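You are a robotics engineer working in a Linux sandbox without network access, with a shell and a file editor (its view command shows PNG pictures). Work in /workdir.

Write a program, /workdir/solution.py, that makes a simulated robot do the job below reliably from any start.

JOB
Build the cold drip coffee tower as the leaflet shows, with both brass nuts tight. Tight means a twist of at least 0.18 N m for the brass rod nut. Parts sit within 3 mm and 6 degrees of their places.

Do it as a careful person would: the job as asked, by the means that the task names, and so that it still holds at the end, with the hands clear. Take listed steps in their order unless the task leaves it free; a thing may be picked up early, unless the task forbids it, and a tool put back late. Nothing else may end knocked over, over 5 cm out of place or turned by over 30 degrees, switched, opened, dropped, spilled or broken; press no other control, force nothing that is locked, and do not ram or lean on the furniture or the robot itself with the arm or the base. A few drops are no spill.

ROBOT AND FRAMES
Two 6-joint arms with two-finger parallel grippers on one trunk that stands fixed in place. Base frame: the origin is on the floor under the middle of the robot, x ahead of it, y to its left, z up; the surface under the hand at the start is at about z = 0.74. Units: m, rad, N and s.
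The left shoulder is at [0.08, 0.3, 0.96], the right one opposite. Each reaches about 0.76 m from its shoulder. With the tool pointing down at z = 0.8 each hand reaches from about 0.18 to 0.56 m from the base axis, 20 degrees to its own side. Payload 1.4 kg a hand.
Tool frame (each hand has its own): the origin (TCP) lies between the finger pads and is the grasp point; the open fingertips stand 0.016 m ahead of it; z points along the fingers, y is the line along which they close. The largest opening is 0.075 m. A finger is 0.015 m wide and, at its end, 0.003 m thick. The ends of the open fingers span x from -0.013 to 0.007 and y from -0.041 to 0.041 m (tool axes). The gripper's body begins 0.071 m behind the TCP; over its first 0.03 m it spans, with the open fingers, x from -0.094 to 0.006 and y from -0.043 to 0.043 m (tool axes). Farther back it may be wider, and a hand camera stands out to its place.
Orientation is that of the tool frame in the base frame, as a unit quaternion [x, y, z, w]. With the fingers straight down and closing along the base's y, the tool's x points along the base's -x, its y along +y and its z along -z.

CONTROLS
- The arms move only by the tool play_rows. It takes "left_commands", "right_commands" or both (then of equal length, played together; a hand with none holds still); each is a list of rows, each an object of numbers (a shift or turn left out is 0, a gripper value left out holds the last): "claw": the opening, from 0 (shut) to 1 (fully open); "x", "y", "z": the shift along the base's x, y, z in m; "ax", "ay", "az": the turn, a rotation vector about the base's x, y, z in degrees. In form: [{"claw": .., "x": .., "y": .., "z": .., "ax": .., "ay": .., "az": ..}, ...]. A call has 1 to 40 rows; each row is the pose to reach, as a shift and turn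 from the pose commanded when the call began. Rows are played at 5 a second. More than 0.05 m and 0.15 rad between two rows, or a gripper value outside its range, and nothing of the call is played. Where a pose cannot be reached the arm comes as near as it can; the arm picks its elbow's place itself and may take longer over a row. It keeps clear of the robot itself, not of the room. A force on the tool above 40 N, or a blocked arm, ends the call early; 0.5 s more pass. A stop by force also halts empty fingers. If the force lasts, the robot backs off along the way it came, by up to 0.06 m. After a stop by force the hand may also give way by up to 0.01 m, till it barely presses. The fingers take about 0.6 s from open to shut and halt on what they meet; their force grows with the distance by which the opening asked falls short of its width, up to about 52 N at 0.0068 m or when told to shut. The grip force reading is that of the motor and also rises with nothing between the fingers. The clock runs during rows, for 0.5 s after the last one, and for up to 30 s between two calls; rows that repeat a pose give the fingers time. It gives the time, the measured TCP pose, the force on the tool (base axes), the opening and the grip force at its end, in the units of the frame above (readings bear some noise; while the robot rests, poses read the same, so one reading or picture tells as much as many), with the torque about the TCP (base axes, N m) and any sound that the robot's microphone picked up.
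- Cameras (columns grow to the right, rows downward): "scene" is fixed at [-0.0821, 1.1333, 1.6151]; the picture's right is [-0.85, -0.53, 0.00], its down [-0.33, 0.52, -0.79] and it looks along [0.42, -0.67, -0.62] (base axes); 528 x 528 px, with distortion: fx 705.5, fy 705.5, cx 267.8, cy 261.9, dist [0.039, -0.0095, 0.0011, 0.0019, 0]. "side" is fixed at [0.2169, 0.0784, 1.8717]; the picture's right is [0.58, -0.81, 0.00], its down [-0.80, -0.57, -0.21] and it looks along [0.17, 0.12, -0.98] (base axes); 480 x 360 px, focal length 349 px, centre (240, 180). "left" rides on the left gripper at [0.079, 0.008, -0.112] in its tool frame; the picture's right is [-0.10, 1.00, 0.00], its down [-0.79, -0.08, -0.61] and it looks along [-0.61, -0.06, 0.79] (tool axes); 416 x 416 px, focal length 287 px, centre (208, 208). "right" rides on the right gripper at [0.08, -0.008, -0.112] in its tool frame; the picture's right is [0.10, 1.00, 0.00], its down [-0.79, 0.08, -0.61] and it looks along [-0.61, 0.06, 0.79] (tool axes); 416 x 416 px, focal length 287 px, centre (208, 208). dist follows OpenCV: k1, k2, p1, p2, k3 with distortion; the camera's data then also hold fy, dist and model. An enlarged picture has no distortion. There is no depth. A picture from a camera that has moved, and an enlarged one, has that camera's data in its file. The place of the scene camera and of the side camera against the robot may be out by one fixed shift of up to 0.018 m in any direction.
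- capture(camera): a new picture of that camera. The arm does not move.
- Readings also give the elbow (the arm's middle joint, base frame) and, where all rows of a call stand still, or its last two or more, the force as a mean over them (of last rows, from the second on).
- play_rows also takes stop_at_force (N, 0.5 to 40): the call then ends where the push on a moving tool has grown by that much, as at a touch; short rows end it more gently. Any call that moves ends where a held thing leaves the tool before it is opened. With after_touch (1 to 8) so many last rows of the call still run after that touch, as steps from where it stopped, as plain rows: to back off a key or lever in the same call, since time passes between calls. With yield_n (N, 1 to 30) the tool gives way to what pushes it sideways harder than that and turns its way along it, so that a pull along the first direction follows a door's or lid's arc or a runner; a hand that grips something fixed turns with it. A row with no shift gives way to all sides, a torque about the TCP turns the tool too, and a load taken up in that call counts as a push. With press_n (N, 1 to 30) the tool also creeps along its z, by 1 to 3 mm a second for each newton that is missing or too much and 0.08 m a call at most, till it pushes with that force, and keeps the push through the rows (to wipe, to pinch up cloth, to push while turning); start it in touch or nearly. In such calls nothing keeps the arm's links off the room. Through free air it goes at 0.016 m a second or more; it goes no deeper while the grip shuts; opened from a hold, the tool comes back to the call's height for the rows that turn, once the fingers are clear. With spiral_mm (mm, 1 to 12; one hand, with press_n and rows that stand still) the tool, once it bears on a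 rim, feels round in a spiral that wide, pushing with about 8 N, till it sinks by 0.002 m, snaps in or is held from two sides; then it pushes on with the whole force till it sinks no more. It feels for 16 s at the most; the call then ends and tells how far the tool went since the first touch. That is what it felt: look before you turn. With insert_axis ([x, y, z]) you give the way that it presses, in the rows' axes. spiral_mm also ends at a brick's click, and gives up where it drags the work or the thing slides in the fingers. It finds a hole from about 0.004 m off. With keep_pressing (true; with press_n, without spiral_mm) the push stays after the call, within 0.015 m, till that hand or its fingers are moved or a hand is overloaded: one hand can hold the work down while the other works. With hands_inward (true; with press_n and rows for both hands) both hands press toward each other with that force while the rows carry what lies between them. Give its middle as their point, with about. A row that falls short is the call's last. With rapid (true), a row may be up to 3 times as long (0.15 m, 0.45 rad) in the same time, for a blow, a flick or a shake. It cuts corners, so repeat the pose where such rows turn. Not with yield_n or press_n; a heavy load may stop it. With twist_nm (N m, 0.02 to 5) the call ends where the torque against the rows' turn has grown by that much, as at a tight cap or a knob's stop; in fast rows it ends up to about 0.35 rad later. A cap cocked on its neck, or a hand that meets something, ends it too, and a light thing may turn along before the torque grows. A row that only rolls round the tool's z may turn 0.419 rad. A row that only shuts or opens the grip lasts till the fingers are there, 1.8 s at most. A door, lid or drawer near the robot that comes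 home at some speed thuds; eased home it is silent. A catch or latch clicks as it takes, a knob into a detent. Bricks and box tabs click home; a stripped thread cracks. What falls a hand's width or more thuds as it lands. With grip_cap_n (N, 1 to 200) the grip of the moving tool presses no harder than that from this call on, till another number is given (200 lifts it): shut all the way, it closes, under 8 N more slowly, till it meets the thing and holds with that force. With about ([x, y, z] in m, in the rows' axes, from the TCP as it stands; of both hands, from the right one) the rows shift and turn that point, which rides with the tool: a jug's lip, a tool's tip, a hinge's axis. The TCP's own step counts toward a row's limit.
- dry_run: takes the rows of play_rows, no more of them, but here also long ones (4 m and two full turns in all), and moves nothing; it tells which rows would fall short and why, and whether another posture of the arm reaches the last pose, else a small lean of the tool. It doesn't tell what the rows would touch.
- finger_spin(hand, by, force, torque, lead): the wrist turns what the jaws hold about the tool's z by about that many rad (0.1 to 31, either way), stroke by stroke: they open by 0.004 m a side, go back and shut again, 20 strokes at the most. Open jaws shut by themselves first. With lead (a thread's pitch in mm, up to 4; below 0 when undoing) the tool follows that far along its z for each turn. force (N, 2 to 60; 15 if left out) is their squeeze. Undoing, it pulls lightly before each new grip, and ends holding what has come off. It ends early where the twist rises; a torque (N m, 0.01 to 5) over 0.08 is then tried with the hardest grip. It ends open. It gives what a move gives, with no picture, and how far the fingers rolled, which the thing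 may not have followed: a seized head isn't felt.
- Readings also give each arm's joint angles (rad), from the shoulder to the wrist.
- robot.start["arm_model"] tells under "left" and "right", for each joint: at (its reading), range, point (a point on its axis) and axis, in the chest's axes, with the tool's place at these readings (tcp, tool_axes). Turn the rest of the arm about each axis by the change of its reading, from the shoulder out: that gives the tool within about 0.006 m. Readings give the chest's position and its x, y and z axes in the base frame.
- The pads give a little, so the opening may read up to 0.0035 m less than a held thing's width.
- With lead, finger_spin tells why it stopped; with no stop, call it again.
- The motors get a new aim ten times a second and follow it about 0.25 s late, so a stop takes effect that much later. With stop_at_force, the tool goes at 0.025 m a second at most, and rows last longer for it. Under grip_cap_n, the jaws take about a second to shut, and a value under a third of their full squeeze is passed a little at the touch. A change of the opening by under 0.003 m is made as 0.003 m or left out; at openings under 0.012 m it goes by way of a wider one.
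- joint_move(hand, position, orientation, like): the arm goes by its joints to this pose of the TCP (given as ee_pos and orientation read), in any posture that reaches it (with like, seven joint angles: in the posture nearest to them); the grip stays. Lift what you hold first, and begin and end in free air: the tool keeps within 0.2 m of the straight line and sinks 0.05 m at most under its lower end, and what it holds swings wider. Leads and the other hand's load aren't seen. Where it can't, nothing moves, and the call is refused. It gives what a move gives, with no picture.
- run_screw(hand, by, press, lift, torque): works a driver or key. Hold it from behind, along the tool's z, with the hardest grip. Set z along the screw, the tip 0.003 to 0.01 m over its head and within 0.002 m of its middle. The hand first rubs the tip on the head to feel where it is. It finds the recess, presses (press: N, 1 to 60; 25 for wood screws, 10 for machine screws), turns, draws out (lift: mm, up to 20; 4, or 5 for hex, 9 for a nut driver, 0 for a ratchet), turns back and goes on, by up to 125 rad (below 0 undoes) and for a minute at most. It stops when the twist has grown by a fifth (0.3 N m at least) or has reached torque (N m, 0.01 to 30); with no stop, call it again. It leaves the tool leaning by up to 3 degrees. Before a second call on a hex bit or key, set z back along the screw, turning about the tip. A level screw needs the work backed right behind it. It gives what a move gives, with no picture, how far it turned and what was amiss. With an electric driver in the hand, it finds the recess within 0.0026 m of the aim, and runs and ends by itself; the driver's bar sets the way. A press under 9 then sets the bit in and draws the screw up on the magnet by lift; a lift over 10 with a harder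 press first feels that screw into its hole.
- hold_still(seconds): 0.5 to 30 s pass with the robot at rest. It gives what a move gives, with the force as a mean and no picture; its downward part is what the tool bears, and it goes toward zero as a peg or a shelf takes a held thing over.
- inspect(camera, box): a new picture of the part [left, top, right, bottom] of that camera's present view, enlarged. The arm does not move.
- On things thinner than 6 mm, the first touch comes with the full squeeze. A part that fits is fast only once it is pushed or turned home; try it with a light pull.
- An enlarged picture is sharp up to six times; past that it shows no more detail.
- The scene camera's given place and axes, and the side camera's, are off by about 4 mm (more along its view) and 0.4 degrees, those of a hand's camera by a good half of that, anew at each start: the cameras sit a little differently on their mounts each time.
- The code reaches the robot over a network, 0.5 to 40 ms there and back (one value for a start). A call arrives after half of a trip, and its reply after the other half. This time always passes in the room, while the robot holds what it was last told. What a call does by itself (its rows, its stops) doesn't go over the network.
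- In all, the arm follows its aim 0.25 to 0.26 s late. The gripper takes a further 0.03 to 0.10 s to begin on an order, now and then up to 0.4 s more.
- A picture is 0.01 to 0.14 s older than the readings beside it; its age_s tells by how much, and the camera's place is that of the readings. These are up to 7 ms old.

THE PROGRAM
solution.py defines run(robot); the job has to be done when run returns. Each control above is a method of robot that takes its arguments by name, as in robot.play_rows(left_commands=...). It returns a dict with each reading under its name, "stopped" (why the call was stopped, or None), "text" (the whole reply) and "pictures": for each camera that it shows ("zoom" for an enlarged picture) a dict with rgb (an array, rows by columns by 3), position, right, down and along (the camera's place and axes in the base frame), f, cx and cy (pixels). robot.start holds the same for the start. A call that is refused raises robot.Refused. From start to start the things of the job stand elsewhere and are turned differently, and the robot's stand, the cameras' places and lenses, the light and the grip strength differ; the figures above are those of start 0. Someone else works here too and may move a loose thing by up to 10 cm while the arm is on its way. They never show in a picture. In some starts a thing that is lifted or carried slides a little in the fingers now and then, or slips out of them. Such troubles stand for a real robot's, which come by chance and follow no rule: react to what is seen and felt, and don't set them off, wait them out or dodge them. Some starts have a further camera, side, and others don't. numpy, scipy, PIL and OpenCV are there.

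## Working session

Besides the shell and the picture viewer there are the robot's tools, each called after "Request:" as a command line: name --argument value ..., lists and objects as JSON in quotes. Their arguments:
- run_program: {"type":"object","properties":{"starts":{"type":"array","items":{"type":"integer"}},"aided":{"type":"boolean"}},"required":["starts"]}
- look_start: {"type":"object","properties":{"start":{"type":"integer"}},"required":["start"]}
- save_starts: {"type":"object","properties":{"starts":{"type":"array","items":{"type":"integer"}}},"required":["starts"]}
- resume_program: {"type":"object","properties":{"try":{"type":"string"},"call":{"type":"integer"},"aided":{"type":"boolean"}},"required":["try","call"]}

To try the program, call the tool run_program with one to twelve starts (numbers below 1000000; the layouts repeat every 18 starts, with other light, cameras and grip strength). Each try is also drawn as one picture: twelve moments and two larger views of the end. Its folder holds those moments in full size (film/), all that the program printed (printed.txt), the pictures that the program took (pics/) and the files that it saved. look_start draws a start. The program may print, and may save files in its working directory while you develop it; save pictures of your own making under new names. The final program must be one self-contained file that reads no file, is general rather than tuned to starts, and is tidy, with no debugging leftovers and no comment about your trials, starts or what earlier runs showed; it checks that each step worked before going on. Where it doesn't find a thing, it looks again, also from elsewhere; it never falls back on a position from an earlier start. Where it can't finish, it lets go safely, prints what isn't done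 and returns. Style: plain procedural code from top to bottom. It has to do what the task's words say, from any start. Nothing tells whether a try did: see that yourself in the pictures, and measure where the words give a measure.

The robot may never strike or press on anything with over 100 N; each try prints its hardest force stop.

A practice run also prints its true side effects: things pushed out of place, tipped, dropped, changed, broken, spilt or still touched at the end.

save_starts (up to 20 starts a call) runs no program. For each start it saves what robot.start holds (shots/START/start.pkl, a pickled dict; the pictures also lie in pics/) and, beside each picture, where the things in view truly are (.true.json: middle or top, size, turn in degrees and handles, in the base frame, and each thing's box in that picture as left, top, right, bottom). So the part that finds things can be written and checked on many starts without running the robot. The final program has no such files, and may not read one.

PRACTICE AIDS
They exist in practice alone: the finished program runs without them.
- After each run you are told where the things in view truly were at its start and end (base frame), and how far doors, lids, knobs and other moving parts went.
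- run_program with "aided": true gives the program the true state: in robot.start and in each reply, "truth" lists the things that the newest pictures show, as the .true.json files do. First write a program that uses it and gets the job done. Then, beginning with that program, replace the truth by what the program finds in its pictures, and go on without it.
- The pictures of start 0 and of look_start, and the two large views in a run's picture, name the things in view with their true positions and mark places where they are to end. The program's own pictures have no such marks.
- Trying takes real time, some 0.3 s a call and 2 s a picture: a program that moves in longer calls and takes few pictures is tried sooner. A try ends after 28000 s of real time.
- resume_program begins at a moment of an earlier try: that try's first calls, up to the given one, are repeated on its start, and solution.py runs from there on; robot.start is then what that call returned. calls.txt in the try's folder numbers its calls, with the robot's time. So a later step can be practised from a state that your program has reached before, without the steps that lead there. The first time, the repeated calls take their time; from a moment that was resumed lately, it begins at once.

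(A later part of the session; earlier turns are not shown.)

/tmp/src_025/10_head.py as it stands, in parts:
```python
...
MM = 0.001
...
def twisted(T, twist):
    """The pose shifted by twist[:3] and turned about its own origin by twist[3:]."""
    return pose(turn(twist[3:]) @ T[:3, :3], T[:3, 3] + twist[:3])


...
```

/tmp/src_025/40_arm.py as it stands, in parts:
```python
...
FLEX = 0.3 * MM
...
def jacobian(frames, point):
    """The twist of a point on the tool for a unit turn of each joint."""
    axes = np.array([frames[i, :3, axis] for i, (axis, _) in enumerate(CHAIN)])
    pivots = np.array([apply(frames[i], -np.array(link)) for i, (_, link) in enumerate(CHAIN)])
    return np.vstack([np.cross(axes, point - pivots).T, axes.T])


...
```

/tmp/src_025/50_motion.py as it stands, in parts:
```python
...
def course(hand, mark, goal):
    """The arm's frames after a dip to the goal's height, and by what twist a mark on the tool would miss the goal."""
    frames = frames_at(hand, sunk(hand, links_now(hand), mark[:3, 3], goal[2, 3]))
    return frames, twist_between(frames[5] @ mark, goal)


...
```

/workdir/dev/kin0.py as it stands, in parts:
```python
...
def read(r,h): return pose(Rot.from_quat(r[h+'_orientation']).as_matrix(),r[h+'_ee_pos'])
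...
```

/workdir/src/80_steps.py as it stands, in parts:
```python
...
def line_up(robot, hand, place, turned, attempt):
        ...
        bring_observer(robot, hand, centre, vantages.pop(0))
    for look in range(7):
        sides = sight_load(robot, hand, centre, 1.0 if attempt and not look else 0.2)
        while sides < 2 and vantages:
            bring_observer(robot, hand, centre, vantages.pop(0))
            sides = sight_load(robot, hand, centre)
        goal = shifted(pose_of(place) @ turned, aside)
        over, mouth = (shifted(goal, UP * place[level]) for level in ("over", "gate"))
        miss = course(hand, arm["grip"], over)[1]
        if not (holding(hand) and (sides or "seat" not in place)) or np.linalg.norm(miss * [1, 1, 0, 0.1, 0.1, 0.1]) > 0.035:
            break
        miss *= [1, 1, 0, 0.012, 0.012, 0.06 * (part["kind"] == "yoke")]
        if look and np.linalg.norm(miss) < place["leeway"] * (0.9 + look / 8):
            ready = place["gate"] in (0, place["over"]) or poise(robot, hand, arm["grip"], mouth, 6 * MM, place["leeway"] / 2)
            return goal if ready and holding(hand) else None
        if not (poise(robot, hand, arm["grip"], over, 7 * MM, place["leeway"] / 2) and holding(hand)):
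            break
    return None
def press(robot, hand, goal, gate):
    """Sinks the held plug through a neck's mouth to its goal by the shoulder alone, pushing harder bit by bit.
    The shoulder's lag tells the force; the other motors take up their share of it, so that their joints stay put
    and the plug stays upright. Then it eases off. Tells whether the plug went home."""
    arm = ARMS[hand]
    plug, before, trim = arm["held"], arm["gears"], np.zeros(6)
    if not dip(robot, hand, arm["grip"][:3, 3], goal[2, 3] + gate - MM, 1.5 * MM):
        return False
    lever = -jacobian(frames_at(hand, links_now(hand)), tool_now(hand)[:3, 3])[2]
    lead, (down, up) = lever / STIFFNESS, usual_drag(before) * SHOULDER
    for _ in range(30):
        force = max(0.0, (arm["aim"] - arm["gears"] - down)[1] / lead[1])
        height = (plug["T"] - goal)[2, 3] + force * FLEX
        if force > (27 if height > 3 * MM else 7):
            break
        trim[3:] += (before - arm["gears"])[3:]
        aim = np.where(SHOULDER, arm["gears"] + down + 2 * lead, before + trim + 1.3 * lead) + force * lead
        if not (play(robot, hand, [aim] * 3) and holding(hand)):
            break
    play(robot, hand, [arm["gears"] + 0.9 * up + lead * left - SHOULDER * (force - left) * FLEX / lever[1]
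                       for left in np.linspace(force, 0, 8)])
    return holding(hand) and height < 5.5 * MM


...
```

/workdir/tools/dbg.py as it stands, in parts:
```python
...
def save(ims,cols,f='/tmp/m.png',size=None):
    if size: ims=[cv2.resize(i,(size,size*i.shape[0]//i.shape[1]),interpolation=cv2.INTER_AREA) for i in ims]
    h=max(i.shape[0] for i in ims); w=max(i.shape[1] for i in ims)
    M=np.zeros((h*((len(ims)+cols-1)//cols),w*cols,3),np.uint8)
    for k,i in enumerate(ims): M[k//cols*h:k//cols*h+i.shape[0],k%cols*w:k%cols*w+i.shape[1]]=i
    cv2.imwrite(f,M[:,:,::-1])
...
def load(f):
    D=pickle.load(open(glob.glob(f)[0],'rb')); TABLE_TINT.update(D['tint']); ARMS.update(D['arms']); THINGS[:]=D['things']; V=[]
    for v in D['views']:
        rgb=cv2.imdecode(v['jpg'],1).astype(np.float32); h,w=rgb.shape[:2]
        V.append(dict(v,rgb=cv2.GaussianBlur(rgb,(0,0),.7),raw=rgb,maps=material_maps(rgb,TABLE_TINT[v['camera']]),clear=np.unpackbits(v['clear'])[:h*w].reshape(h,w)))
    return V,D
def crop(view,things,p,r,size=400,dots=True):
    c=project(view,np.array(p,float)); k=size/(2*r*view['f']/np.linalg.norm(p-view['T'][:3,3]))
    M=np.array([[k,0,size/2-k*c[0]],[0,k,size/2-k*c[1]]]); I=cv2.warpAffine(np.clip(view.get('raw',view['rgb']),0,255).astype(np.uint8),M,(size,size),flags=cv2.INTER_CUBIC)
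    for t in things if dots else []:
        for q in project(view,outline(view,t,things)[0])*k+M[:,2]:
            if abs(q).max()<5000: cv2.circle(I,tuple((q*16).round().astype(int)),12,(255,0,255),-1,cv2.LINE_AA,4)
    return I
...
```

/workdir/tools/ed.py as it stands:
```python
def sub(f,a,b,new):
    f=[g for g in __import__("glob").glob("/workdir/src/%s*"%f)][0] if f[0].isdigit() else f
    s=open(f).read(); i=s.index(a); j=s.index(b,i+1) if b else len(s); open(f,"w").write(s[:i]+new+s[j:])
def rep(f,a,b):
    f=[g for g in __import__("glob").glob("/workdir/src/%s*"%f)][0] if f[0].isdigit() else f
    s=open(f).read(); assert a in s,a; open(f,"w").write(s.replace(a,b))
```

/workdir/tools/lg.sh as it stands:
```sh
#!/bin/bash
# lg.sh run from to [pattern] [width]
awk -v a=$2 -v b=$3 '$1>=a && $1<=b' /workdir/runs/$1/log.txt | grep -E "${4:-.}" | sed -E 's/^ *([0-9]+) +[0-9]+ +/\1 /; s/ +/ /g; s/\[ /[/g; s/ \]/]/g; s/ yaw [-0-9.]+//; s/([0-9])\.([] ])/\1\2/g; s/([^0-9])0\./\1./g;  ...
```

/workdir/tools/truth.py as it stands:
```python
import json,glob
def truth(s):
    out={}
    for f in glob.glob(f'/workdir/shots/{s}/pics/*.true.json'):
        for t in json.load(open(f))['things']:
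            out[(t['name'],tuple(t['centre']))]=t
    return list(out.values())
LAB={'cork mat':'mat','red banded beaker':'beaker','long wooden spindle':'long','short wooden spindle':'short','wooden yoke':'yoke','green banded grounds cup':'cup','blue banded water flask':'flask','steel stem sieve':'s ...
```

```bash
cd /workdir && grep -E " push|PRESS" runs/028_start100/log.txt | cut -c1-170; ls runs/028_start100 | grep -v -E "^(o|v)[0-9]{4}|state"
```

```text
1145  1902   push [ 0.4  0.6 -4.1] dq [ 0  8  1 -1  0  0] lag [ 1 27 -8  7 -7 -4] [-1.7, 0.0, 1.6]
1146  1903   push [ 0.8  1.2 -8.5] dq [ 1 17  1 -1  0  0] lag [ 1 28 -8  7 -7 -4] [-5.1, -4.3, -1.2]
1147  1904   push [ 0.5  1.5 -8.8] dq [ 1 17  1 -1 -2  0] lag [-1 41  7 23  2  0] [-2.2, -1.5, 4.1]
1148  1906   push [  0.9   1.6 -13.1] dq [ 1 25  2 -1 -2 -1] lag [ 0 45 14 45  4  1] [-2.5, -1.5, 4.2]
1149  1907   push [  0.7   1.8 -13.5] dq [ 1 25  2 -1 -3 -1] lag [ 0 58 17 55  7  1] [-2.4, -1.7, 6.1]
1150  1908   push [  1.    1.9 -14.5] dq [ 1 28  2 -1 -1 -1] lag [ 0 68 25 77  9  2] [-4.8, -3.6, 6.5]
1151  1909   push [  0.3   2.5 -15.1] dq [ 3 28  2 -1 -1 -1] lag [-2 80 32 96 10  2] [-4.5, -3.1, 8.9]
1152  1910   push [  1.5   4.  -15.9] dq [  4  33   2 -10  -2  -1] lag [ -2  88  39 127  12   3] [-3.7, -3.3, 10.2]
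1153  1911   push [  2.2   4.2 -18.3] dq [  3  37   4 -13  -2  -1] lag [ -1  96  43 154  13   4] [-5.4, -3.8, 10.1]
1154  1912   push [  2.2   4.4 -24.6] dq [  3  49   4 -10  -2  -1] lag [ -1  97  49 178  16   5] [-2.4, -2.2, 11.8]
1155  1914   push [  4.    5.1 -19.8] dq [  4  45  -1 -17   4   0] lag [  0 -34   5   6  -6  -1] [4.6, 3.7, 0.4]
1155  1914 PRESS True 11 [  4.    5.1 -19.8  -1.2   1.1   0. ]
1218  2005   push [-0.2 -0.3 -5.2] dq [-1 10  2  2  1  0] lag [ 8 18 -2  4 -3  5] [-3.6, 0.6, -0.7]
1219  2006   push [  0.6  -0.9 -13. ] dq [-1 27  4  1  1  1] lag [ 1 16  1  8  0 -1] [-3.1, 2.0, -1.9]
1220  2007   push [  0.8  -1.2 -15. ] dq [-1 31  5  0  1  1] lag [ 1 29  0  8 -1 -1] [-3.1, 2.1, 0.5]
1221  2008   push [  1.2  -1.  -16.3] dq [ 1 33  6 -1  4  1] lag [-1 37  4 20 -4 -2] [-6.8, 3.8, 0.1]
1222  2009   push [  1.4  -0.8 -17.5] dq [ 1 36  6 -1  2  1] lag [-1 45 10 34 -4 -3] [-5.1, 3.0, 1.7]
1223  2010   push [  1.3  -1.  -17.9] dq [ 0 37  6  0  2 -1] lag [-1 54 16 48 -4 -2] [-5.2, 3.1, 4.3]
1224  2011   push [  1.5  -1.6 -18.5] dq [ 0 39  5 -1  4 -1] lag [ 0 63 23 65 -6  0] [-8.2, 4.1, 4.5]
1225  2014   push [  2.3  -1.  -15.9] dq [ 1 38 -1  2  0  1] lag [ -1 -31   6  -4   3  -2] [3.5, -3.3, 0.5]
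1225  2014 PRESS True 8 [  2.3  -1.  -15.9   1.2   1.9   0. ]
calls.txt
film
film.png
log.txt
moves.pkl
pics
printed.txt
solution.py
```

```bash
cd /workdir && for s in 96 97 100; do echo == $s; grep -E "PRESS|TRUTH blue drip|seated" runs/028_start$s/log.txt | awk '$1>1100' | cut -c1-150; done; tools/lg.sh 028_start96 1115 1205 "push|PRESS|refit|dip|opening|TRUTH" 210; for s in 84 87 80 89 76 73 77; do grep -E "PRESS|TRUTH blue drip" runs/026_start$s/log.txt | cut -c1-130; done
```

```text
== 96
1134  1969 PRESS True 12 [  4.    4.1 -16.2  -1.3   1.    0.3]
1148  1984  TRUTH blue drip valve [0.459, 0.062, 0.972] [0.919, 1.025] 3 72.0
1148  1984 seated False
1203  2070 PRESS True 12 [  4.4  -2.3 -17.9   1.2   2.    0.1]
1220  2087  TRUTH blue drip valve [0.457, 0.059, 0.97] [0.918, 1.023] 2 71.0
1220  2087 seated False
1268  2164 PRESS True 10 [  4.   -0.9 -19.4   1.2   2.1   0.2]
1285  2179  TRUTH blue drip valve [0.458, 0.06, 0.97] [0.918, 1.023] 2 71.0
1285  2179 seated False
1345  2266 PRESS True 9 [  3.8  -1.1 -16.2   1.    1.7   0.1]
1362  2284  TRUTH blue drip valve [0.457, 0.06, 0.97] [0.918, 1.023] 2 71.0
1362  2284 seated False
1419  2372 PRESS True 10 [  3.9  -2.7 -17.2   1.    1.7  -0. ]
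1426  2376  TRUTH blue drip valve [0.457, 0.06, 0.97] [0.918, 1.022] 1 71.0
1426  2376 seated True
1489  2466 seated True
== 97
1131  1869 seated True
1188  1956 seated True
1239  2032 PRESS True 10 [  4.4   4.7 -14.9  -0.3   0.4  -0. ]
1256  2047  TRUTH blue drip valve [0.506, 0.112, 0.972] [0.919, 1.026] 3 91.0
1256  2047 seated False
1310  2133 PRESS True 11 [  3.1  -1.8 -18.7   1.    2.2   0.1]
1324  2146  TRUTH blue drip valve [0.506, 0.11, 0.97] [0.918, 1.023] 2 83.0
1324  2146 seated False
1379  2232 PRESS True 9 [  2.3  -2.3 -16.2   0.8   2.1  -0.1]
1385  2235  TRUTH blue drip valve [0.506, 0.111, 0.97] [0.918, 1.023] 2 83.0
1385  2235 seated True
1424  2304 seated True
== 100
1155  1914 PRESS True 11 [  4.    5.1 -19.8  -1.2   1.1   0. ]
1172  1931  TRUTH blue drip valve [0.456, 0.062, 0.972] [0.919, 1.024] 2 -51.0
1172  1931 seated False
1225  2014 PRESS True 8 [  2.3  -1.  -15.9   1.2   1.9   0. ]
1232  2017  TRUTH blue drip valve [0.455, 0.059, 0.971] [0.919, 1.024] 2 -51.0
1232  2017 seated True
1279  2087 seated True
1120 refit valve 2 [-1.2 .4 265.7] lean [-.5 .5] moved [-.1 .1 -.1 -0 0 0] le .92/.8 [.4 -1 .5] ri .85/.8 [-.9 -.9 -.2] sc .86/.8 [-.1 .2 -.5]
1123 push [-0 .2 -3.5] dq [-1 5 3 -1 -2 2] lag [-3 23 2 3 -5 8] [-3.8, -2.6, -.8]
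1124 push [.1 .2 -3.9] dq [-1 6 2 -1 -2 2] lag [-3 27 2 3 -5 8] [-2.2, -2.2, -.2]
1125 push [.9 .3 -8.6] dq [-1 15 3 -2 -2 2] lag [-2 23 1 4 -6 8] [-3.5, -2.3, -.6]
1125 dip T 3 -3.0 dq [-1 15 3 -2 -2 2] lag [-2 23 1 4 -6 8]
1126 push [-.1 1.3 -9] dq [1 15 4 -2 -2 4] lag [-1 37 1 17 4 -6] [-3.6, -4.5, .9]
1127 push [-.2 1.4 -9.6] dq [1 16 4 -1 -2 5] lag [-1 49 9 40 6 -11] [-5.6, -6.4, 1.2]
1128 push [-.7 1.7 -10.2] dq [2 17 5 -2 -2 5] lag [-2 61 16 61 8 -16] [-5.5, -5.1, 3.6]
1129 push [-.1 1.7 -11] dq [1 19 4 -2 -3 5] lag [-1 71 25 84 11 -21] [-5.7, -5.7, 6.8]
1130 push [-.3 2 -11.5] dq [1 20 4 -2 -4 5] lag [-1 82 32 102 14 -26] [-6.6, -4.4, 7.2]
1131 push [1.4 2.5 -13.8] dq [0 29 -2 -2 -6 1] lag [1 86 45 123 20 -27] [-6.5, -5.3, 8.4]
1132 push [1.7 3.6 -17.3] dq [1 37 -1 -5 -6 -2] lag [-1 91 46 134 26 -25] [-5.3, -4.5, 9.4]
1133 push [2.5 4.1 -21.5] dq [1 46 -3 -5 -6 -2] lag [0 94 52 148 32 -23] [-5.4, -5.5, 10.1]
1134 push [4 4.1 -16.2] dq [1 42 -11 -4 0 -6] lag [0 -34 8 -1 -6 4] [3.4, 2.9, -.6]
1134 PRESS T 12 [4 4.1 -16.2 -1.3 1 .3]
1136 opening (.022,) .0215 .1
1140 refit valve 2 [-1.1 -1.4 180.1] lean [1.8 -2.3] moved [.9 -.7 2.1 -1.7 2.3 0] le .93/.8 [.8 -1.5 .3] ri .96/.4 [.6 -2.6 -.3] sc .94/.8 [-.1 .2 -.5]
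1144 refit valve 2 [-.9 -1.3 180.2] lean [1.8 -2.3] moved [.7 -.5 2.2 -1.8 2.3 -0] le .96/.8 [.4 -1.9 -1.5] ri .96/.4 [.5 -2.5 -.2] sc .94/.8 [-0 .2 -.4]
1148 refit valve 2 [-1.5 -1.3 180] lean [2.1 -2.4] moved [1.2 -1.4 2 -2 2.4 -0] le .97/.8 [.2 -1.2 -1.5] ri .96/.4 [.6 -2.8 -.4] sc .93/.5 [-.1 .2 -.4]
1148 TRUTH blue drip valve [.459, .062, .972] [.919, 1.025] 3 72.0
1154 refit valve 1 [-.6 -.6 180] lean [2.1 -2.4] moved [-.9 1 0 0 0 0] le .96/.5 [.8 -1 -1.1] sc .93/.8 [0 .1 -.3] si .51/.9 [.2 -.3 -0]
1156 refit valve 1 [-.7 -1.2 180] lean [2.1 -2.4] moved [.6 -.1 0 0 0 0] le .95/.7 [-.1 -1.4 -.9]
1160 dip T 3 -2.5 dq [-2 14 2 -2 -2 0] lag [10 22 6 3 -9 -8]
1161 opening (0, 48) .0107 53.3
1175 refit valve 2 [1.4 4.1 270.5] lean [-1.1 -1.6] moved [.6 -.6 .6 .3 -.2 -0] le .84/.8 [.6 -.4 .7] ri .75/.8 [-1 -1 -1.6] sc .68/.8 [-.1 .1 -.3] si .38/.7 [.2 -.3 -.1]
1183 refit valve 2 [.5 .7 265] lean [.2 .7] moved [-.5 .2 -.2 -.1 0 -0] le .78/.8 [.3 -.4 .4] ri .79/.8 [-1 -1 -1.6] sc .73/.8 [-0 .2 -.4] si .44/.7 [.2 -.3 -.1]
1192 push [.7 -.8 -4.8] dq [-2 11 1 -2 -3 0] lag [-1 20 -2 0 12 -13] [-1.2, .4, .1]
1193 push [1.6 -1.2 -7.5] dq [-2 18 1 -4 -3 0] lag [-2 18 -2 1 12 -13] [-.6, 1.0, 1.2]
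1193 dip T 2 -1.2 dq [-2 18 1 -4 -3 0] lag [-2 18 -2 1 12 -13]
1194 push [2.8 -1.7 -13.4] dq [-1 32 0 -5 -1 -1] lag [1 19 5 20 5 0] [-.5, 1.8, .2]
1195 push [3.3 -1.9 -16.5] dq [-1 39 1 -6 -2 -1] lag [1 27 4 26 7 1] [-6.2, 4.4, -.3]
1196 push [3.3 -2 -16.8] dq [-1 39 1 -6 -2 -1] lag [1 37 7 39 9 2] [-3.1, 1.7, 2.2]
1197 push [3.2 -2.2 -17.7] dq [-1 41 1 -6 0 -1] lag [0 46 14 61 11 3] [-3.3, 2.1, 4.1]
1198 push [3.1 -2.1 -18.2] dq [-2 42 1 -4 -3 1] lag [1 56 21 80 14 1] [-5.2, 2.8, 4.5]
1199 push [3.1 -2.1 -18.5] dq [-1 43 1 -4 -1 -1] lag [0 66 27 100 17 2] [-4.7, 2.1, 8.0]
1200 push [3.2 -2.4 -19.3] dq [-2 49 -6 3 -1 1] lag [1 71 42 114 19 1] [-7.1, 4.6, 8.3]
1201 push [3.2 -2.6 -19.5] dq [-2 49 -6 3 -1 2] lag [1 82 45 119 21 -1] [-5.0, 2.9, 10.7]
1202 push [3.5 -2.4 -21] dq [-1 52 -6 4 1 2] lag [-1 89 53 132 21 -3] [-3.6, 2.8, 13.6]
1203 push [4.4 -2.3 -17.9] dq [0 48 -9 1 -1 -1] lag [-1 -32 2 3 2 3] [5.2, -2.7, 1.2]
1203 PRESS T 12 [4.4 -2.3 -17.9 1.2 2 .1]
1205 opening (.022,) .0218 .0
1196  2011 PRESS True 13 [  3.3   2.8 -18.4   0.5  -0.    0.3]
1203  2015  TRUTH blue drip valve [0.451, -0.038, 0.97] [0.918, 1.022] 0 110.0
1577  2495 PRESS True 14 [  6.4   2.4 -20.2   0.9  -0.8  -0.2]
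1591  2507  TRUTH blue drip valve [0.595, 0.014, 0.971] [0.918, 1.024] 3 99.0
1083  1937 PRESS True 10 [  5.3   3.1 -22.8   0.9  -0.2   0.3]
1090  1941  TRUTH blue drip valve [0.452, 0.059, 0.97] [0.918, 1.022] 0 -150.0
1176  2030 PRESS True 15 [  3.2   1.9 -19.7  -0.1   0.2  -0. ]
1183  2034  TRUTH blue drip valve [0.453, -0.14, 0.97] [0.918, 1.023] 2 -54.0
1086  1957 PRESS True 10 [  6.3   3.5 -19.6   1.1  -1.   -0.1]
1093  1961  TRUTH blue drip valve [0.458, 0.06, 0.97] [0.918, 1.022] 0 -60.0
1246  2176 PRESS True 13 [  7.6   1.4 -21.3   0.4  -1.   -0.2]
1252  2180  TRUTH blue drip valve [0.502, -0.14, 0.97] [0.918, 1.022] 0 -172.0
1071  1948 PRESS True 8 [  3.    0.2 -20.8   0.2   0.5   0. ]
1077  1951  TRUTH blue drip valve [0.405, 0.209, 0.97] [0.918, 1.022] 0 15.0
```

```bash
cd /workdir && cat src/50_motion.py; grep -n "STIFFNESS\|FLEX\|PLAY\|FRICTION\|BAND" src/40_arm.py | head -20
```

```text
# ---------------------------------------------------------------- moving an arm

SHOULDER = np.eye(6)[1]
TOUCH_LAG = 0.022
# At rest, the leads are eased so far into the joints' friction that no jolt or light touch moves them.
REST = np.array([[-6, -14, 2, 4, -9, -8], [6, 14, 6, 6, 9, 8]]) * 1e-3


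def take_readings(reply):
    for hand, arm in ARMS.items():
        motors = read_motors(reply, hand)
        arm["gears"] = motors - PLAY * np.clip((arm["aim"] - motors) / 0.012, -1, 1)
        arm["opening"], arm["reading"] = reply[hand + "_opening"], list(reply[hand + "_joint angles"])
        arm["torque"] = reply[hand + "_torque"]
        if arm["held"]:
            arm["held"]["T"] = tool_now(hand) @ arm["grip"]


def anchor_aim(robot, hand):
    """Rows count from the commanded pose; a joint move on the spot makes that pose known."""
    arm = ARMS[hand]
    tool = arm["given_mount"] @ chain(arm["aim"])[5]
    try:
        take_readings(robot.joint_move(hand=hand, position=tool[:3, 3].tolist(), like=arm["reading"],
                                       orientation=Rotation.from_matrix(tool[:3, :3]).as_quat().tolist()))
        arm["anchored"] = True
    except robot.Refused:
        arm["anchored"] = False


def play(robot, hand, aims, opening=None, **options):
    """Plays the motors' aims as rows. Tells whether they all ran."""
    arm = ARMS[hand]
    steps = [arm["aim"]]
    for aim in np.clip(aims, JOINT_LOW - 0.01, JOINT_HIGH + 0.01):
        jump = twist_between(chain(steps[-1])[5], chain(aim)[5])
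        count = int(max(np.linalg.norm(jump[:3]) / 0.046, np.linalg.norm(jump[3:]) / 0.128)) + 1
        steps += list(np.linspace(steps[-1], aim, count + 1)[1:])
    claw = {} if opening is None else {"claw": float(np.clip(opening / FULL_OPENING, 0, 1))}
    while len(steps) > 1:
        tools = chain(steps[:41])[:, 5]
        twists = np.array([twist_between(tools[0], tool) for tool in tools[1:]])
        twists = twists[np.maximum.accumulate(np.linalg.norm(twists[:, 3:], axis=1)) < 1.8] / [1, 1, 1, DEG, DEG, DEG]
        rows = [dict(zip(("x", "y", "z", "ax", "ay", "az"), twist), **claw) for twist in twists.tolist()]
        try:
            reply = robot.play_rows(**{hand + "_commands": rows}, **options)
        except robot.Refused:
            arm["anchored"] = False
            return False
        steps = steps[len(rows):]
        cut_short = reply["stopped"] or "short by" in reply["text"]
        arm["aim"] = read_motors(reply, hand) if cut_short else steps[0]
        take_readings(reply)
        if cut_short:
            arm["anchored"] = False
            return False
    return True


def usual_drag(links):
    return DRAG + DRAG_PER_LEVER * abs(levers(links)[0])


def forget_friction(hand):
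    ARMS[hand].update(friction=np.ones((2, 6)), rest=REST)


def follow(robot, hand, path, opening=None, free=True):
    """Takes the links along a path, each motor's aim leading its joint by that joint's drag. In free air,
    the lag left at the end tells the friction anew, and a joint that crept gets another resting lead."""
    arm = ARMS[hand]
    anchor = links_now(hand)
    lead = np.clip(arm["aim"] - arm["gears"], *arm["rest"])
    zero = arm["gears"] - anchor + offsets(hand, anchor)
    way, aims = np.zeros(6), []
    for links in path:
        moves = np.abs(links - anchor) > 0.0008
        way = np.where(moves, np.sign(links - anchor), way)
        anchor = np.where(moves, links, anchor)
        lead = np.select([way > 0, way < 0], arm["friction"] * usual_drag(anchor), lead)
        aims.append(zero + anchor - offsets(hand, anchor) + lead)
    done = play(robot, hand, aims + [aims[-1], aims[-1], aims[-1] - lead + np.clip(lead, *arm["rest"])], opening)
    if done and free:
        friction = np.clip((aims[-1] - arm["gears"]) / usual_drag(anchor), 0.1, 2.0)
        arm["friction"] = np.where([way > 0, way < 0], friction, arm["friction"])
        crept = np.sign(np.trunc((links_now(hand) - anchor) / 0.002)) * (way == 0)
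        arm["rest"] = np.clip(arm["rest"] - 0.006 * crept, REST - 0.018, REST + 0.006)
    return done


def eased(length):
    """Marks from 0 to length, at most 1 apart and closer at both ends."""
    count = int(length) + 4
    speeds = np.minimum(1, np.minimum(np.arange(1, count + 1) / 2.5, np.arange(count, 0, -1) ** 1.5 / 8))
    return np.cumsum(speeds) / speeds.sum() * length


def back_out(robot, hand):
    """Draws the tool out of a narrow spot, on the freest straight line between up and backward."""
    tool = tool_now(hand)
    lines = np.array([[shifted(tool, (up * UP - (1 - up) * tool[:3, 2]) * length) for length in np.arange(1, 13) * 0.01]
                      for up in (1, 0.75, 0.5, 0.25, 0)])
    links = solve_joints(hand, lines)
    free = np.minimum(travel_clearance(hand, links, ARMS[hand]["opening"]), joint_room(hand, links).clip(0, 6 * MM))
    glide(robot, hand, lines[free.sum(1).argmax(), -1], 0.012)


def travel(robot, hand, goal, opening=None):
    """Goes to a posture by a way that keeps clear of everything, slowly where it is narrow.
    Tells whether it got there."""
    width = ARMS[hand]["opening"] if opening is None else opening
    if not ARMS[hand]["anchored"]:
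        anchor_aim(robot, hand)
    if travel_clearance(hand, links_now(hand)[None], width)[0] < 5 * MM:
        back_out(robot, hand)
    corners = plan_path(hand, goal, width) if joint_room(hand, goal) > 0 else None
    if corners is None:
        return False
    path = joint_path(corners, 0.008)
    tools = frames_at(hand, path)[:, 5]
    steps = np.array([twist_between(a, b) for a, b in zip(tools, tools[1:])])
    pace = np.clip(travel_clearance(hand, path[1:], ARMS[hand]["opening"]) / 0.03, 0.3, 1)
    rows = np.r_[0, np.cumsum((np.linalg.norm(steps.reshape(-1, 2, 3), axis=2) / [0.04, 0.115]).max(1) / pace)]
    forget_friction(hand)
    done = follow(robot, hand, np.column_stack([np.interp(eased(rows[-1]), rows, q) for q in path.T]), opening)
    return done and np.linalg.norm((tool_now(hand) - tools[-1])[:3, 3]) < 0.025


def glide(robot, hand, target, step=0.015, free=True):
    """Takes the tool along a straight line to a pose, or as far as the joints reach."""
    start = tool_now(hand)
    twist = twist_between(start, target)
    count = int(max(np.linalg.norm(twist[:3]) / step, np.linalg.norm(twist[3:]) / 0.08)) + 1
    path = solve_joints(hand, np.array([twisted(start, twist * (k + 1) / count) for k in range(count)]))
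    reached = np.minimum.accumulate(joint_room(hand, path)) > min(0, joint_room(hand, links_now(hand))) - 0.02
    return reached[0] and follow(robot, hand, path[reached], free=free) and reached[-1]


def sunk(hand, links, point, z):
    """The posture in which the shoulder alone has brought a point on the tool to the height z."""
    for _ in range(2):
        frames = frames_at(hand, links)
        place = apply(frames[5], point)
        links = links + SHOULDER * (z - place[2]) / jacobian(frames, place)[2, 1]
    return links


def course(hand, mark, goal):
    """The arm's frames after a dip to the goal's height, and by what twist a mark on the tool would miss the goal."""
    frames = frames_at(hand, sunk(hand, links_now(hand), mark[:3, 3], goal[2, 3]))
    return frames, twist_between(frames[5] @ mark, goal)


def poise(robot, hand, mark, goal, height, tolerance):
    """Brings a mark on the tool about so high over its goal that a dip would take it there.
    The last millimetres across are made by the wrist alone, which has the least friction."""
    point = mark[:3, 3]
    start = frames_at(hand, sunk(hand, solve_joints(hand, goal @ inverse(mark)), point, goal[2, 3] + height))[5]
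    weights = np.array([1, 1, 1, 0.02, 0.02, 0.06])
    for attempt in range(20):
        links = links_now(hand)
        frames, miss = course(hand, mark, goal)
        excess = apply(tool_now(hand), point)[2] - goal[2, 3] - height
        distance = np.linalg.norm(miss * [1, 1, 0, 0.25, 0.25, 0.1])
        if excess < -0.6 * height and distance < 0.02:
            done = follow(robot, hand, [sunk(hand, links, point, goal[2, 3] + height)])
        elif excess > 6 * MM or distance > (5 + attempt / 3) * MM:
            done = glide(robot, hand, start)
        else:
            J = jacobian(frames, apply(frames[5], point))[:, [1, 3, 4, 5]] * weights[:, None]
            step = np.linalg.solve(J.T @ J + 0.0005 * np.eye(4), J.T @ (miss * weights))
            if np.linalg.norm(J @ step) < tolerance * (1 + attempt / 12):
                return True
            step[np.linalg.norm(J * step, axis=0) < 0.5 * tolerance] = 0
            done = follow(robot, hand, [links + np.r_[0, 0, 0, step[1:]]])
        if not done:
            break
    return False


def dip(robot, hand, point, z, slack=0.8 * MM):
    """Sinks a point on the tool to the height z by the shoulder alone, while friction holds the
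    other joints. It ends at a touch of a few newtons. Tells whether it got there."""
    arm = ARMS[hand]
    before, drag = arm["gears"], usual_drag(arm["gears"])[0, 1]
    for _ in range(8):
        lag = arm["aim"][1] - arm["gears"][1]
        touches = lag > drag + 0.8 * TOUCH_LAG or (before - arm["gears"])[2:4].sum() > 0.01
        if touches or apply(tool_now(hand), point)[2] < z + slack:
            break
        rest = (sunk(hand, links_now(hand), point, z) - links_now(hand))[1]
        first = max(lag, 0.7 * drag)
        leads = np.linspace(first, min(first + max(rest, 0.005), drag + TOUCH_LAG), 2 + int(min(rest, 0.03) / 0.008))
        if not play(robot, hand, [arm["aim"] + SHOULDER * (lead - lag) for lead in (*leads, leads[-1])]):
            break
    return apply(tool_now(hand), point)[2] < z + slack


def set_opening(robot, hand, opening, force=200):
    return play(robot, hand, [ARMS[hand]["aim"]] * 2, opening, grip_cap_n=force)


14:STIFFNESS = np.array([45, 80, 100, 15, 5, 6])
16:FLEX = 0.3 * MM
17:PLAY = np.array([4.7, 1.1, 0.6, 1.0, 2.7, 1.7]) * 1e-3
```

```bash
cd /workdir && cat dev/x_valve.py; for s in 90 91 92 93 96 97 100 106; do grep -E "STEP 14" runs/028_start$s/log.txt | cut -c1-30; grep -E "TRUTH blue drip" runs/028_start$s/log.txt | head -1; done; sed -n 1,147p src/40_arm.py | grep -n -A12 "def jacobian\|def frames_at" | head -50; grep -n -A5 "^def twisted\|^def shifted\|^def twist_between" src/10_head.py
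```

```text
def truth_of(robot, *kinds):
    robot.capture(camera='scene')
    log(' TRUTH', *['%s %s %s %s' % (t['name'][-6:], t['centre'], t['foot_top_z'], t['tilt']) for t in DEV['truth'] if any(k in t['name'] for k in kinds)])
@hook('lower')
def _(g, robot, hand, goal, *a):
    part = ARMS[hand]['held']; r = g(robot, hand, goal, *a)
    if part['kind'] in ('valve', 'lid') and 'seat' in the('flask'):
        truth_of(robot, part['kind'], 'flask'); real_play = play
        def spy(*a, **k):
            r = real_play(*a, **k); log(' press', r, twist_between(goal, part['T']) / [MM, MM, MM, DEG, DEG, DEG], 'F', DEV['last'][hand + '_force'], 'lag', ((ARMS[hand]['aim'] - ARMS[hand]['gears']) * 1e3).round()); truth_of(robot, part['kind'], 'flask'); return r
        globals()['play'] = spy; press(robot, hand, 0.02 if part['kind'] == 'valve' and not r else part['T'][2, 3] - goal[2, 3] - 2 * MM); play(robot, hand, [ARMS[hand]['gears']] * 2); globals()['play'] = real_play
        return True
    return r
@hook('strain_at')
def _(g, hand, part, *a):
    return g(hand, part, *a) + (part['kind'] == 'valve') * 6 * (1.1 - TILTS[:, None]).clip(0)
@hook('clear_the_site')
def _(g, robot):
    if the('base')['T'][0, 3] > .57: return g(robot)
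    DEV['limit'] = DEV['calls'] + 330
    if the('spreader')['T'][0, 3] > .7:
        log('==== STEP spreader'); log('RESULT', bring(robot, the('spreader'), table_place(free_spots(the('spreader'), ['right'])[0])))
    flask = the('flask'); hand = 'left' if flask['T'][1, 3] > 0 else 'right'; c = middle_of(flask)
    views = []
    for aside in (-.6, .6):
        if look_at(robot, hand, c, bearing(hand, c) + aside, .6): views.append(take_view(robot, hand, c, .13))
    refit(views + [take_view(robot, cam, c, .13) for cam in FIXED_CAMERAS], flask, on_table(flask, 5))
    flask['seat'] = inverse(the('base')['T']) @ flask['T']
    for kind, seat, gate, over in (('valve', 3, 16, 83), ('lid', 80, 6, 27)):
        log('==== STEP', kind); DEV['limit'] = DEV['calls'] + 200
        place = dict(on=flask, seat=flask['seat'] @ upright(0, 0, seat * MM), gate=gate * MM, over=over * MM, drop=max(4.5, gate - 8) * MM, turn=0., leeway=MM)
        log('RESULT', bring(robot, the(kind), place)); the(kind)['seat'] = place['seat']; checkpoint()
    raise SystemExit
1106  1868 ==== STEP 14 ('valv
1168  1956  TRUTH blue drip valve [0.452, 0.158, 0.97] [0.918, 1.022] 0 91.0
1191  2007 ==== STEP 14 ('valv
1245  2085  TRUTH blue drip valve [0.505, -0.14, 0.971] [0.918, 1.023] 3 -173.0
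1115  1932 ==== STEP 14 ('valv
1162  1998  TRUTH blue drip valve [0.504, 0.109, 0.97] [0.918, 1.022] 0 -151.0
1251  2098 ==== STEP 14 ('valv
1304  2176  TRUTH blue drip valve [0.505, 0.11, 0.97] [0.918, 1.022] 0 -152.0
1084  1892 ==== STEP 14 ('valv
1148  1984  TRUTH blue drip valve [0.459, 0.062, 0.972] [0.919, 1.025] 3 72.0
1188  1956 ==== STEP 14 ('valv
1256  2047  TRUTH blue drip valve [0.506, 0.112, 0.972] [0.919, 1.026] 3 91.0
1094  1828 ==== STEP 14 ('valv
1172  1931  TRUTH blue drip valve [0.456, 0.062, 0.972] [0.919, 1.024] 2 -51.0
1124  1850 ==== STEP 14 ('valv
1181  1932  TRUTH blue drip valve [0.451, -0.089, 0.97] [0.918, 1.022] 0 -119.0
46:def jacobian(frames, point):
47-    """The twist of a point on the tool for a unit turn of each joint."""
48-    axes = np.array([frames[i, :3, axis] for i, (axis, _) in enumerate(CHAIN)])
49-    pivots = np.array([apply(frames[i], -np.array(link)) for i, (_, link) in enumerate(CHAIN)])
50-    return np.vstack([np.cross(axes, point - pivots).T, axes.T])
51-
52-
53-def solve_joints(hand, tools):
54-    """Link angles for tool poses; for poses out of reach, they lie beyond the joints' ends."""
55-    T = inverse(ARMS[hand]["mount"]) @ tools @ inverse(ARMS[hand]["hand"])
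56-    x, z = T[..., :3, 0], T[..., :3, 2]
57-    wrist = T[..., :3, 3] - T[..., :3, :3] @ TOOL
58-    yaw = np.arctan2(wrist[..., 1], wrist[..., 0])
--
102:def frames_at(hand, links):
103-    frames = ARMS[hand]["mount"] @ chain(links)
104-    frames[..., 5, :, :] = frames[..., 5, :, :] @ ARMS[hand]["hand"]
105-    return frames
106-
107-
108-def tool_now(hand):
109-    return frames_at(hand, links_now(hand))[5]
110-
111-
112-def camera_basis(hand, gears):
113-    """The hand camera's pose, and its twist for a unit change of each of the calibration's unknowns."""
114-    frames = frames_at(hand, gears + offsets(hand, gears))
57:def shifted(T, shift):
58-    return pose(np.eye(3), shift) @ T
59-
60-
61-def tool_pose(p, heading, tilt):
62-    """A tool that closes on a level line and points down, tilted toward its heading."""
--
66:def twisted(T, twist):
67-    """The pose shifted by twist[:3] and turned about its own origin by twist[3:]."""
68-    return pose(turn(twist[3:]) @ T[:3, :3], T[:3, 3] + twist[:3])
69-
70-
71:def twist_between(A, B):
72-    return np.r_[B[:3, 3] - A[:3, 3], turn_vector(B[:3, :3] @ A[:3, :3].T)]
73-
74-
75-def yaw_of(T):
76-    return np.arctan2(T[1, 0], T[0, 0])
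```

```bash
cd /workdir && cat > /tmp/e.py <<'E'
exec(open('/workdir/tools/ed.py').read())
rep('80','''        miss = course(hand, arm["grip"], over)[1]
''','''        frames, miss = course(hand, arm["grip"], over)
        if part["kind"] == "valve":
            # It starts leaning inward by as much as the press by the shoulder will tip it outward.
            swing = jacobian(frames, centre)[:, 1]
            mouth = twisted(mouth, np.r_[0, 0, 0, swing[3:] * place["gate"] / swing[2]])
''')
rep('80','''    plug, before, trim = arm["held"], arm["gears"], np.zeros(6)
''','''    plug, before, trim, height = arm["held"], arm["gears"], np.zeros(6), gate
''')
rep('80','''        height = (plug["T"] - goal)[2, 3] + force * FLEX
        if force > (27 if height > 3 * MM else 7):
''','''        last, height = height, (plug["T"] - goal)[2, 3] + force * FLEX
        if force > (7 if last - MM < height < 3 * MM else 27):
''')
E
python3 /tmp/e.py; tools/lg.sh 027_start85 695 900 "plan|RECOVER|DROP|pick|put|line_up|opening|travel|set_down|dip|STEP|STOP|poise F" 150; echo; tools/lg.sh 027_start85 1195 1315 "plan|RECOVER|DROP|pick|put|WAYUP|TRUTH|found|start_th|lower|STOP" 150
```

```text
695 dip T 3 -6.6 dq [-4 21 0 -1 -5 0] lag [10 28 4 4 -7 5]
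696 opening (0, 25) .0108 25.6
697 pick T
697 plan_placing T .010499999999999999
699 DROP sieve [656 -38 1027.9]
700 travel F
700 line_up F
700 put F
704 RECOVER sieve T [665.1 -38.3 750.7] 105 true [.661, -.032, .751] 105
704 plan sieve [663.1 -17.6 756.3] None RIGHT [.1 -1 -.3] None .6s
704 plan nut [414.8 -82 740] ('right', 'tilt 25', F) 3.9s
721 dip T 3 -2.1 dq [0 17 -1 0 -2 0] lag [15 29 2 7 -8 16]
722 opening (0, 25) .0252 23.1
723 pick T
723 plan_placing T .0009000000000000002
737 dip T 3 -.4 dq [0 16 0 0 0 0] lag [25 24 10 0 15 9]
739 opening (.036000000000000004,) .036 .1
740 put T
743 plan sieve [663.1 -17.6 756.3] None RIGHT [.1 -1 -.3] None .6s
743 plan short [634.7 -195.6 740] ('right', 'tilt 32', F) 2.7s
751 dip T 1 .2 dq [0 12 0 0 -1 -2] lag [6 21 22 -11 -7 0]
752 opening (0, 48) .0232 44.6
753 pick T
766 opening (0, 12) .0236 15.2
768 dip F 1 8.8 dq [-1 2 4 1 0 0] lag [18 45 -17 14 14 7]
781 opening (0, 12) .0236 14.2
783 dip F 1 8.0 dq [-1 0 4 0 -1 0] lag [16 47 -16 12 14 8]
795 opening (0, 12) .0236 14.3
797 dip F 1 10.1 dq [-1 1 0 0 0 0] lag [22 46 -17 21 12 13]
809 opening (0, 12) .0236 14.4
811 dip F 1 8.7 dq [-1 1 5 0 -2 0] lag [16 46 -17 17 17 8]
812 put F
829 opening (0, 12) .0236 14.2
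832 dip F 2 2.0 dq [1 12 0 -1 0 0] lag [22 39 -11 11 18 17]
834 opening (.036000000000000004,) .0356 .0
835 put T
835 set_down T
835 plan short [341.3 -31.6 740] ('right', 'tilt 18', F) 7.2s
840 pick F
840 plan short [346.9 -37.7 740] ('left', 'tilt 18', F) 6.6s
852 dip T 2 -1.3 dq [0 19 1 0 -1 -2] lag [-5 29 9 3 -12 -8]
853 opening (0, 48) .0232 46.7
854 pick T
864 opening (0, 12) .0236 14.6
866 dip T 1 .5 dq [0 17 0 0 0 0] lag [-5 21 -1 11 -8 1]
868 opening (.036000000000000004,) .0356 .1
869 put T
872 plan sieve [663.1 -17.6 756.3] None RIGHT [.1 -1 -.3] None .9s
872 plan sieve [663.1 -17.6 756.3] None RIGHT [.1 -1 -.3] None 1.1s
872 plan sieve [663.1 -17.6 756.3] None RIGHT [.1 -1 -.3] None .9s
872 plan sieve [663.1 -17.6 756.3] None RIGHT [.1 -1 -.3] None .7s
872 plan sieve [663.1 -17.6 756.3] None RIGHT [.1 -1 -.3] None .7s
872 plan sieve [663.1 -17.6 756.3] None RIGHT [.1 -1 -.3] None .9s
872 plan sieve [663.1 -17.6 756.3] None RIGHT [.1 -1 -.3] None 1.0s
872 plan sieve [663.1 -17.6 756.3] None RIGHT [.1 -1 -.3] None 1.0s
872 plan sieve [663.1 -17.6 756.3] None RIGHT [.1 -1 -.3] None 1.0s
872 plan sieve [663.1 -17.6 756.3] None RIGHT [.1 -1 -.3] None .9s
872 plan sieve [663.1 -17.6 756.3] None RIGHT [.1 -1 -.3] None .7s
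872 STEPFAILED sieve
872 ==== STEP 7 ('spreader', 'cup', 0, 152, 158, 158) real 1501
872 plan spreader [386 -488.4 740] ('right', 'tilt 32', T) 3.8s
887 dip T 2 -.9 dq [-1 19 0 0 -1 -1] lag [14 17 12 8 10 14]
888 opening (0, 25) .0544 23.5
889 pick T
891 DROP spreader [517.5 -345.1 938.7]
892 travel F
892 line_up F
892 put F
900 RECOVER spreader T [410.4 -458.4 747] 0 true [.411, -.452, .747] 0
900 plan spreader [410.4 -458.4 740] ('right', 'tilt 32', T) 2.5s

1196 lower T 6 [-1.1 .5 .1 -.4 .4 .1] F [-3.1, -2.0, 2.3]
1199 put T
1203 TRUTH wooden yoke [.505, .009, .925] [.92, .93] 0 -90.0
1203 plan nut [318.4 173 740] ('right', 'tilt 48', T) 2.6s
1209 found T [313 173.3 748] [0 0 1] .78
1216 pick T
1218 DROP nut [433.4 169.1 1027.8]
1219 put F
1226 found F [429.4 166.4 1033] [-.2 -.2 1] .00
1245 found T [495.1 438.9 752.5] [-.7 .7 0] .63
1245 RECOVER nut T [495.1 438.9 752.5] 90 true [.491, .451, .748] 180
1245 plan nut [500.5 433.1 752.5] ('left', 'tilt 38', F) RIGHT [-.7 .7 0] 0 5.4s
1249 found T [495.1 451.6 748] [0 0 1] .20
1250 pick F
1255 found T [496 446.1 748] [0 0 1] .57
1255 RECOVER nut T [496 446.1 748] 0 true [.491, .451, .748] 180
1255 plan nut [496 446.1 740] ('left', 'tilt 32', T) 1.8s
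1267 pick T
1286 lower T 3 [.1 -.2 .9 -1 .2 -.3] F [-2.5, 2.1, 2.8]
1291 start_thread T
1294 put T
1308 TRUTH short wooden spindle [.505, .08, .889] [.858, .92] 0 67.0
1314 found F [508.7 76 945.5] [0 0 1] .00
```

```bash
cd /workdir && ls runs/027_start72/v1[23]*find.pkl runs/027_start75/v01*find.pkl && cat > /tmp/a.py <<'E'
exec(open('/workdir/tools/dbg.py').read())
ims=[]
for f,n in ((sorted(glob.glob('runs/027_start72/v12[3-9]*find.pkl'))[0],'valve'),(sorted(glob.glob('runs/027_start75/v01*find.pkl'))[0],'cork')):
    V,D=load(f)
    tr=[t for t in D['truth'] if n in t['name']]
    print(f,[(v['camera'],v['rgb'].shape) for v in V],[(t['name'],t['centre'],t['yaw'],t['tilt']) for t in tr],D['thing']['T'][:3,3])
    for v in (V+V)[:3]: ims.append(crop(v,[],np.array(tr[0]['centre']),0.12,380))
save(ims,3)
E
python3 /tmp/a.py
```

```text
runs/027_start72/v1254_find.pkl
runs/027_start72/v1273_find.pkl
runs/027_start72/v1287_find.pkl
runs/027_start72/v1300_find.pkl
runs/027_start72/v1335_find.pkl
runs/027_start75/v0109_find.pkl
runs/027_start75/v0128_find.pkl
runs/027_start75/v0142_find.pkl
runs/027_start75/v0155_find.pkl
runs/027_start72/v1254_find.pkl [('left', (416, 416, 3)), ('scene', (528, 528, 3)), ('side', (360, 480, 3))] [('blue drip valve', [0.512, 0.148, 0.762], -13.0, 83)] [0.56 0.18 1.03]
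runs/027_start75/v0109_find.pkl [('left', (416, 416, 3)), ('scene', (528, 528, 3)), ('side', (360, 480, 3))] [('cork mat', [0.539, 0.107, 0.768], -83.0, 11)] [0.51 0.11 0.76]
```

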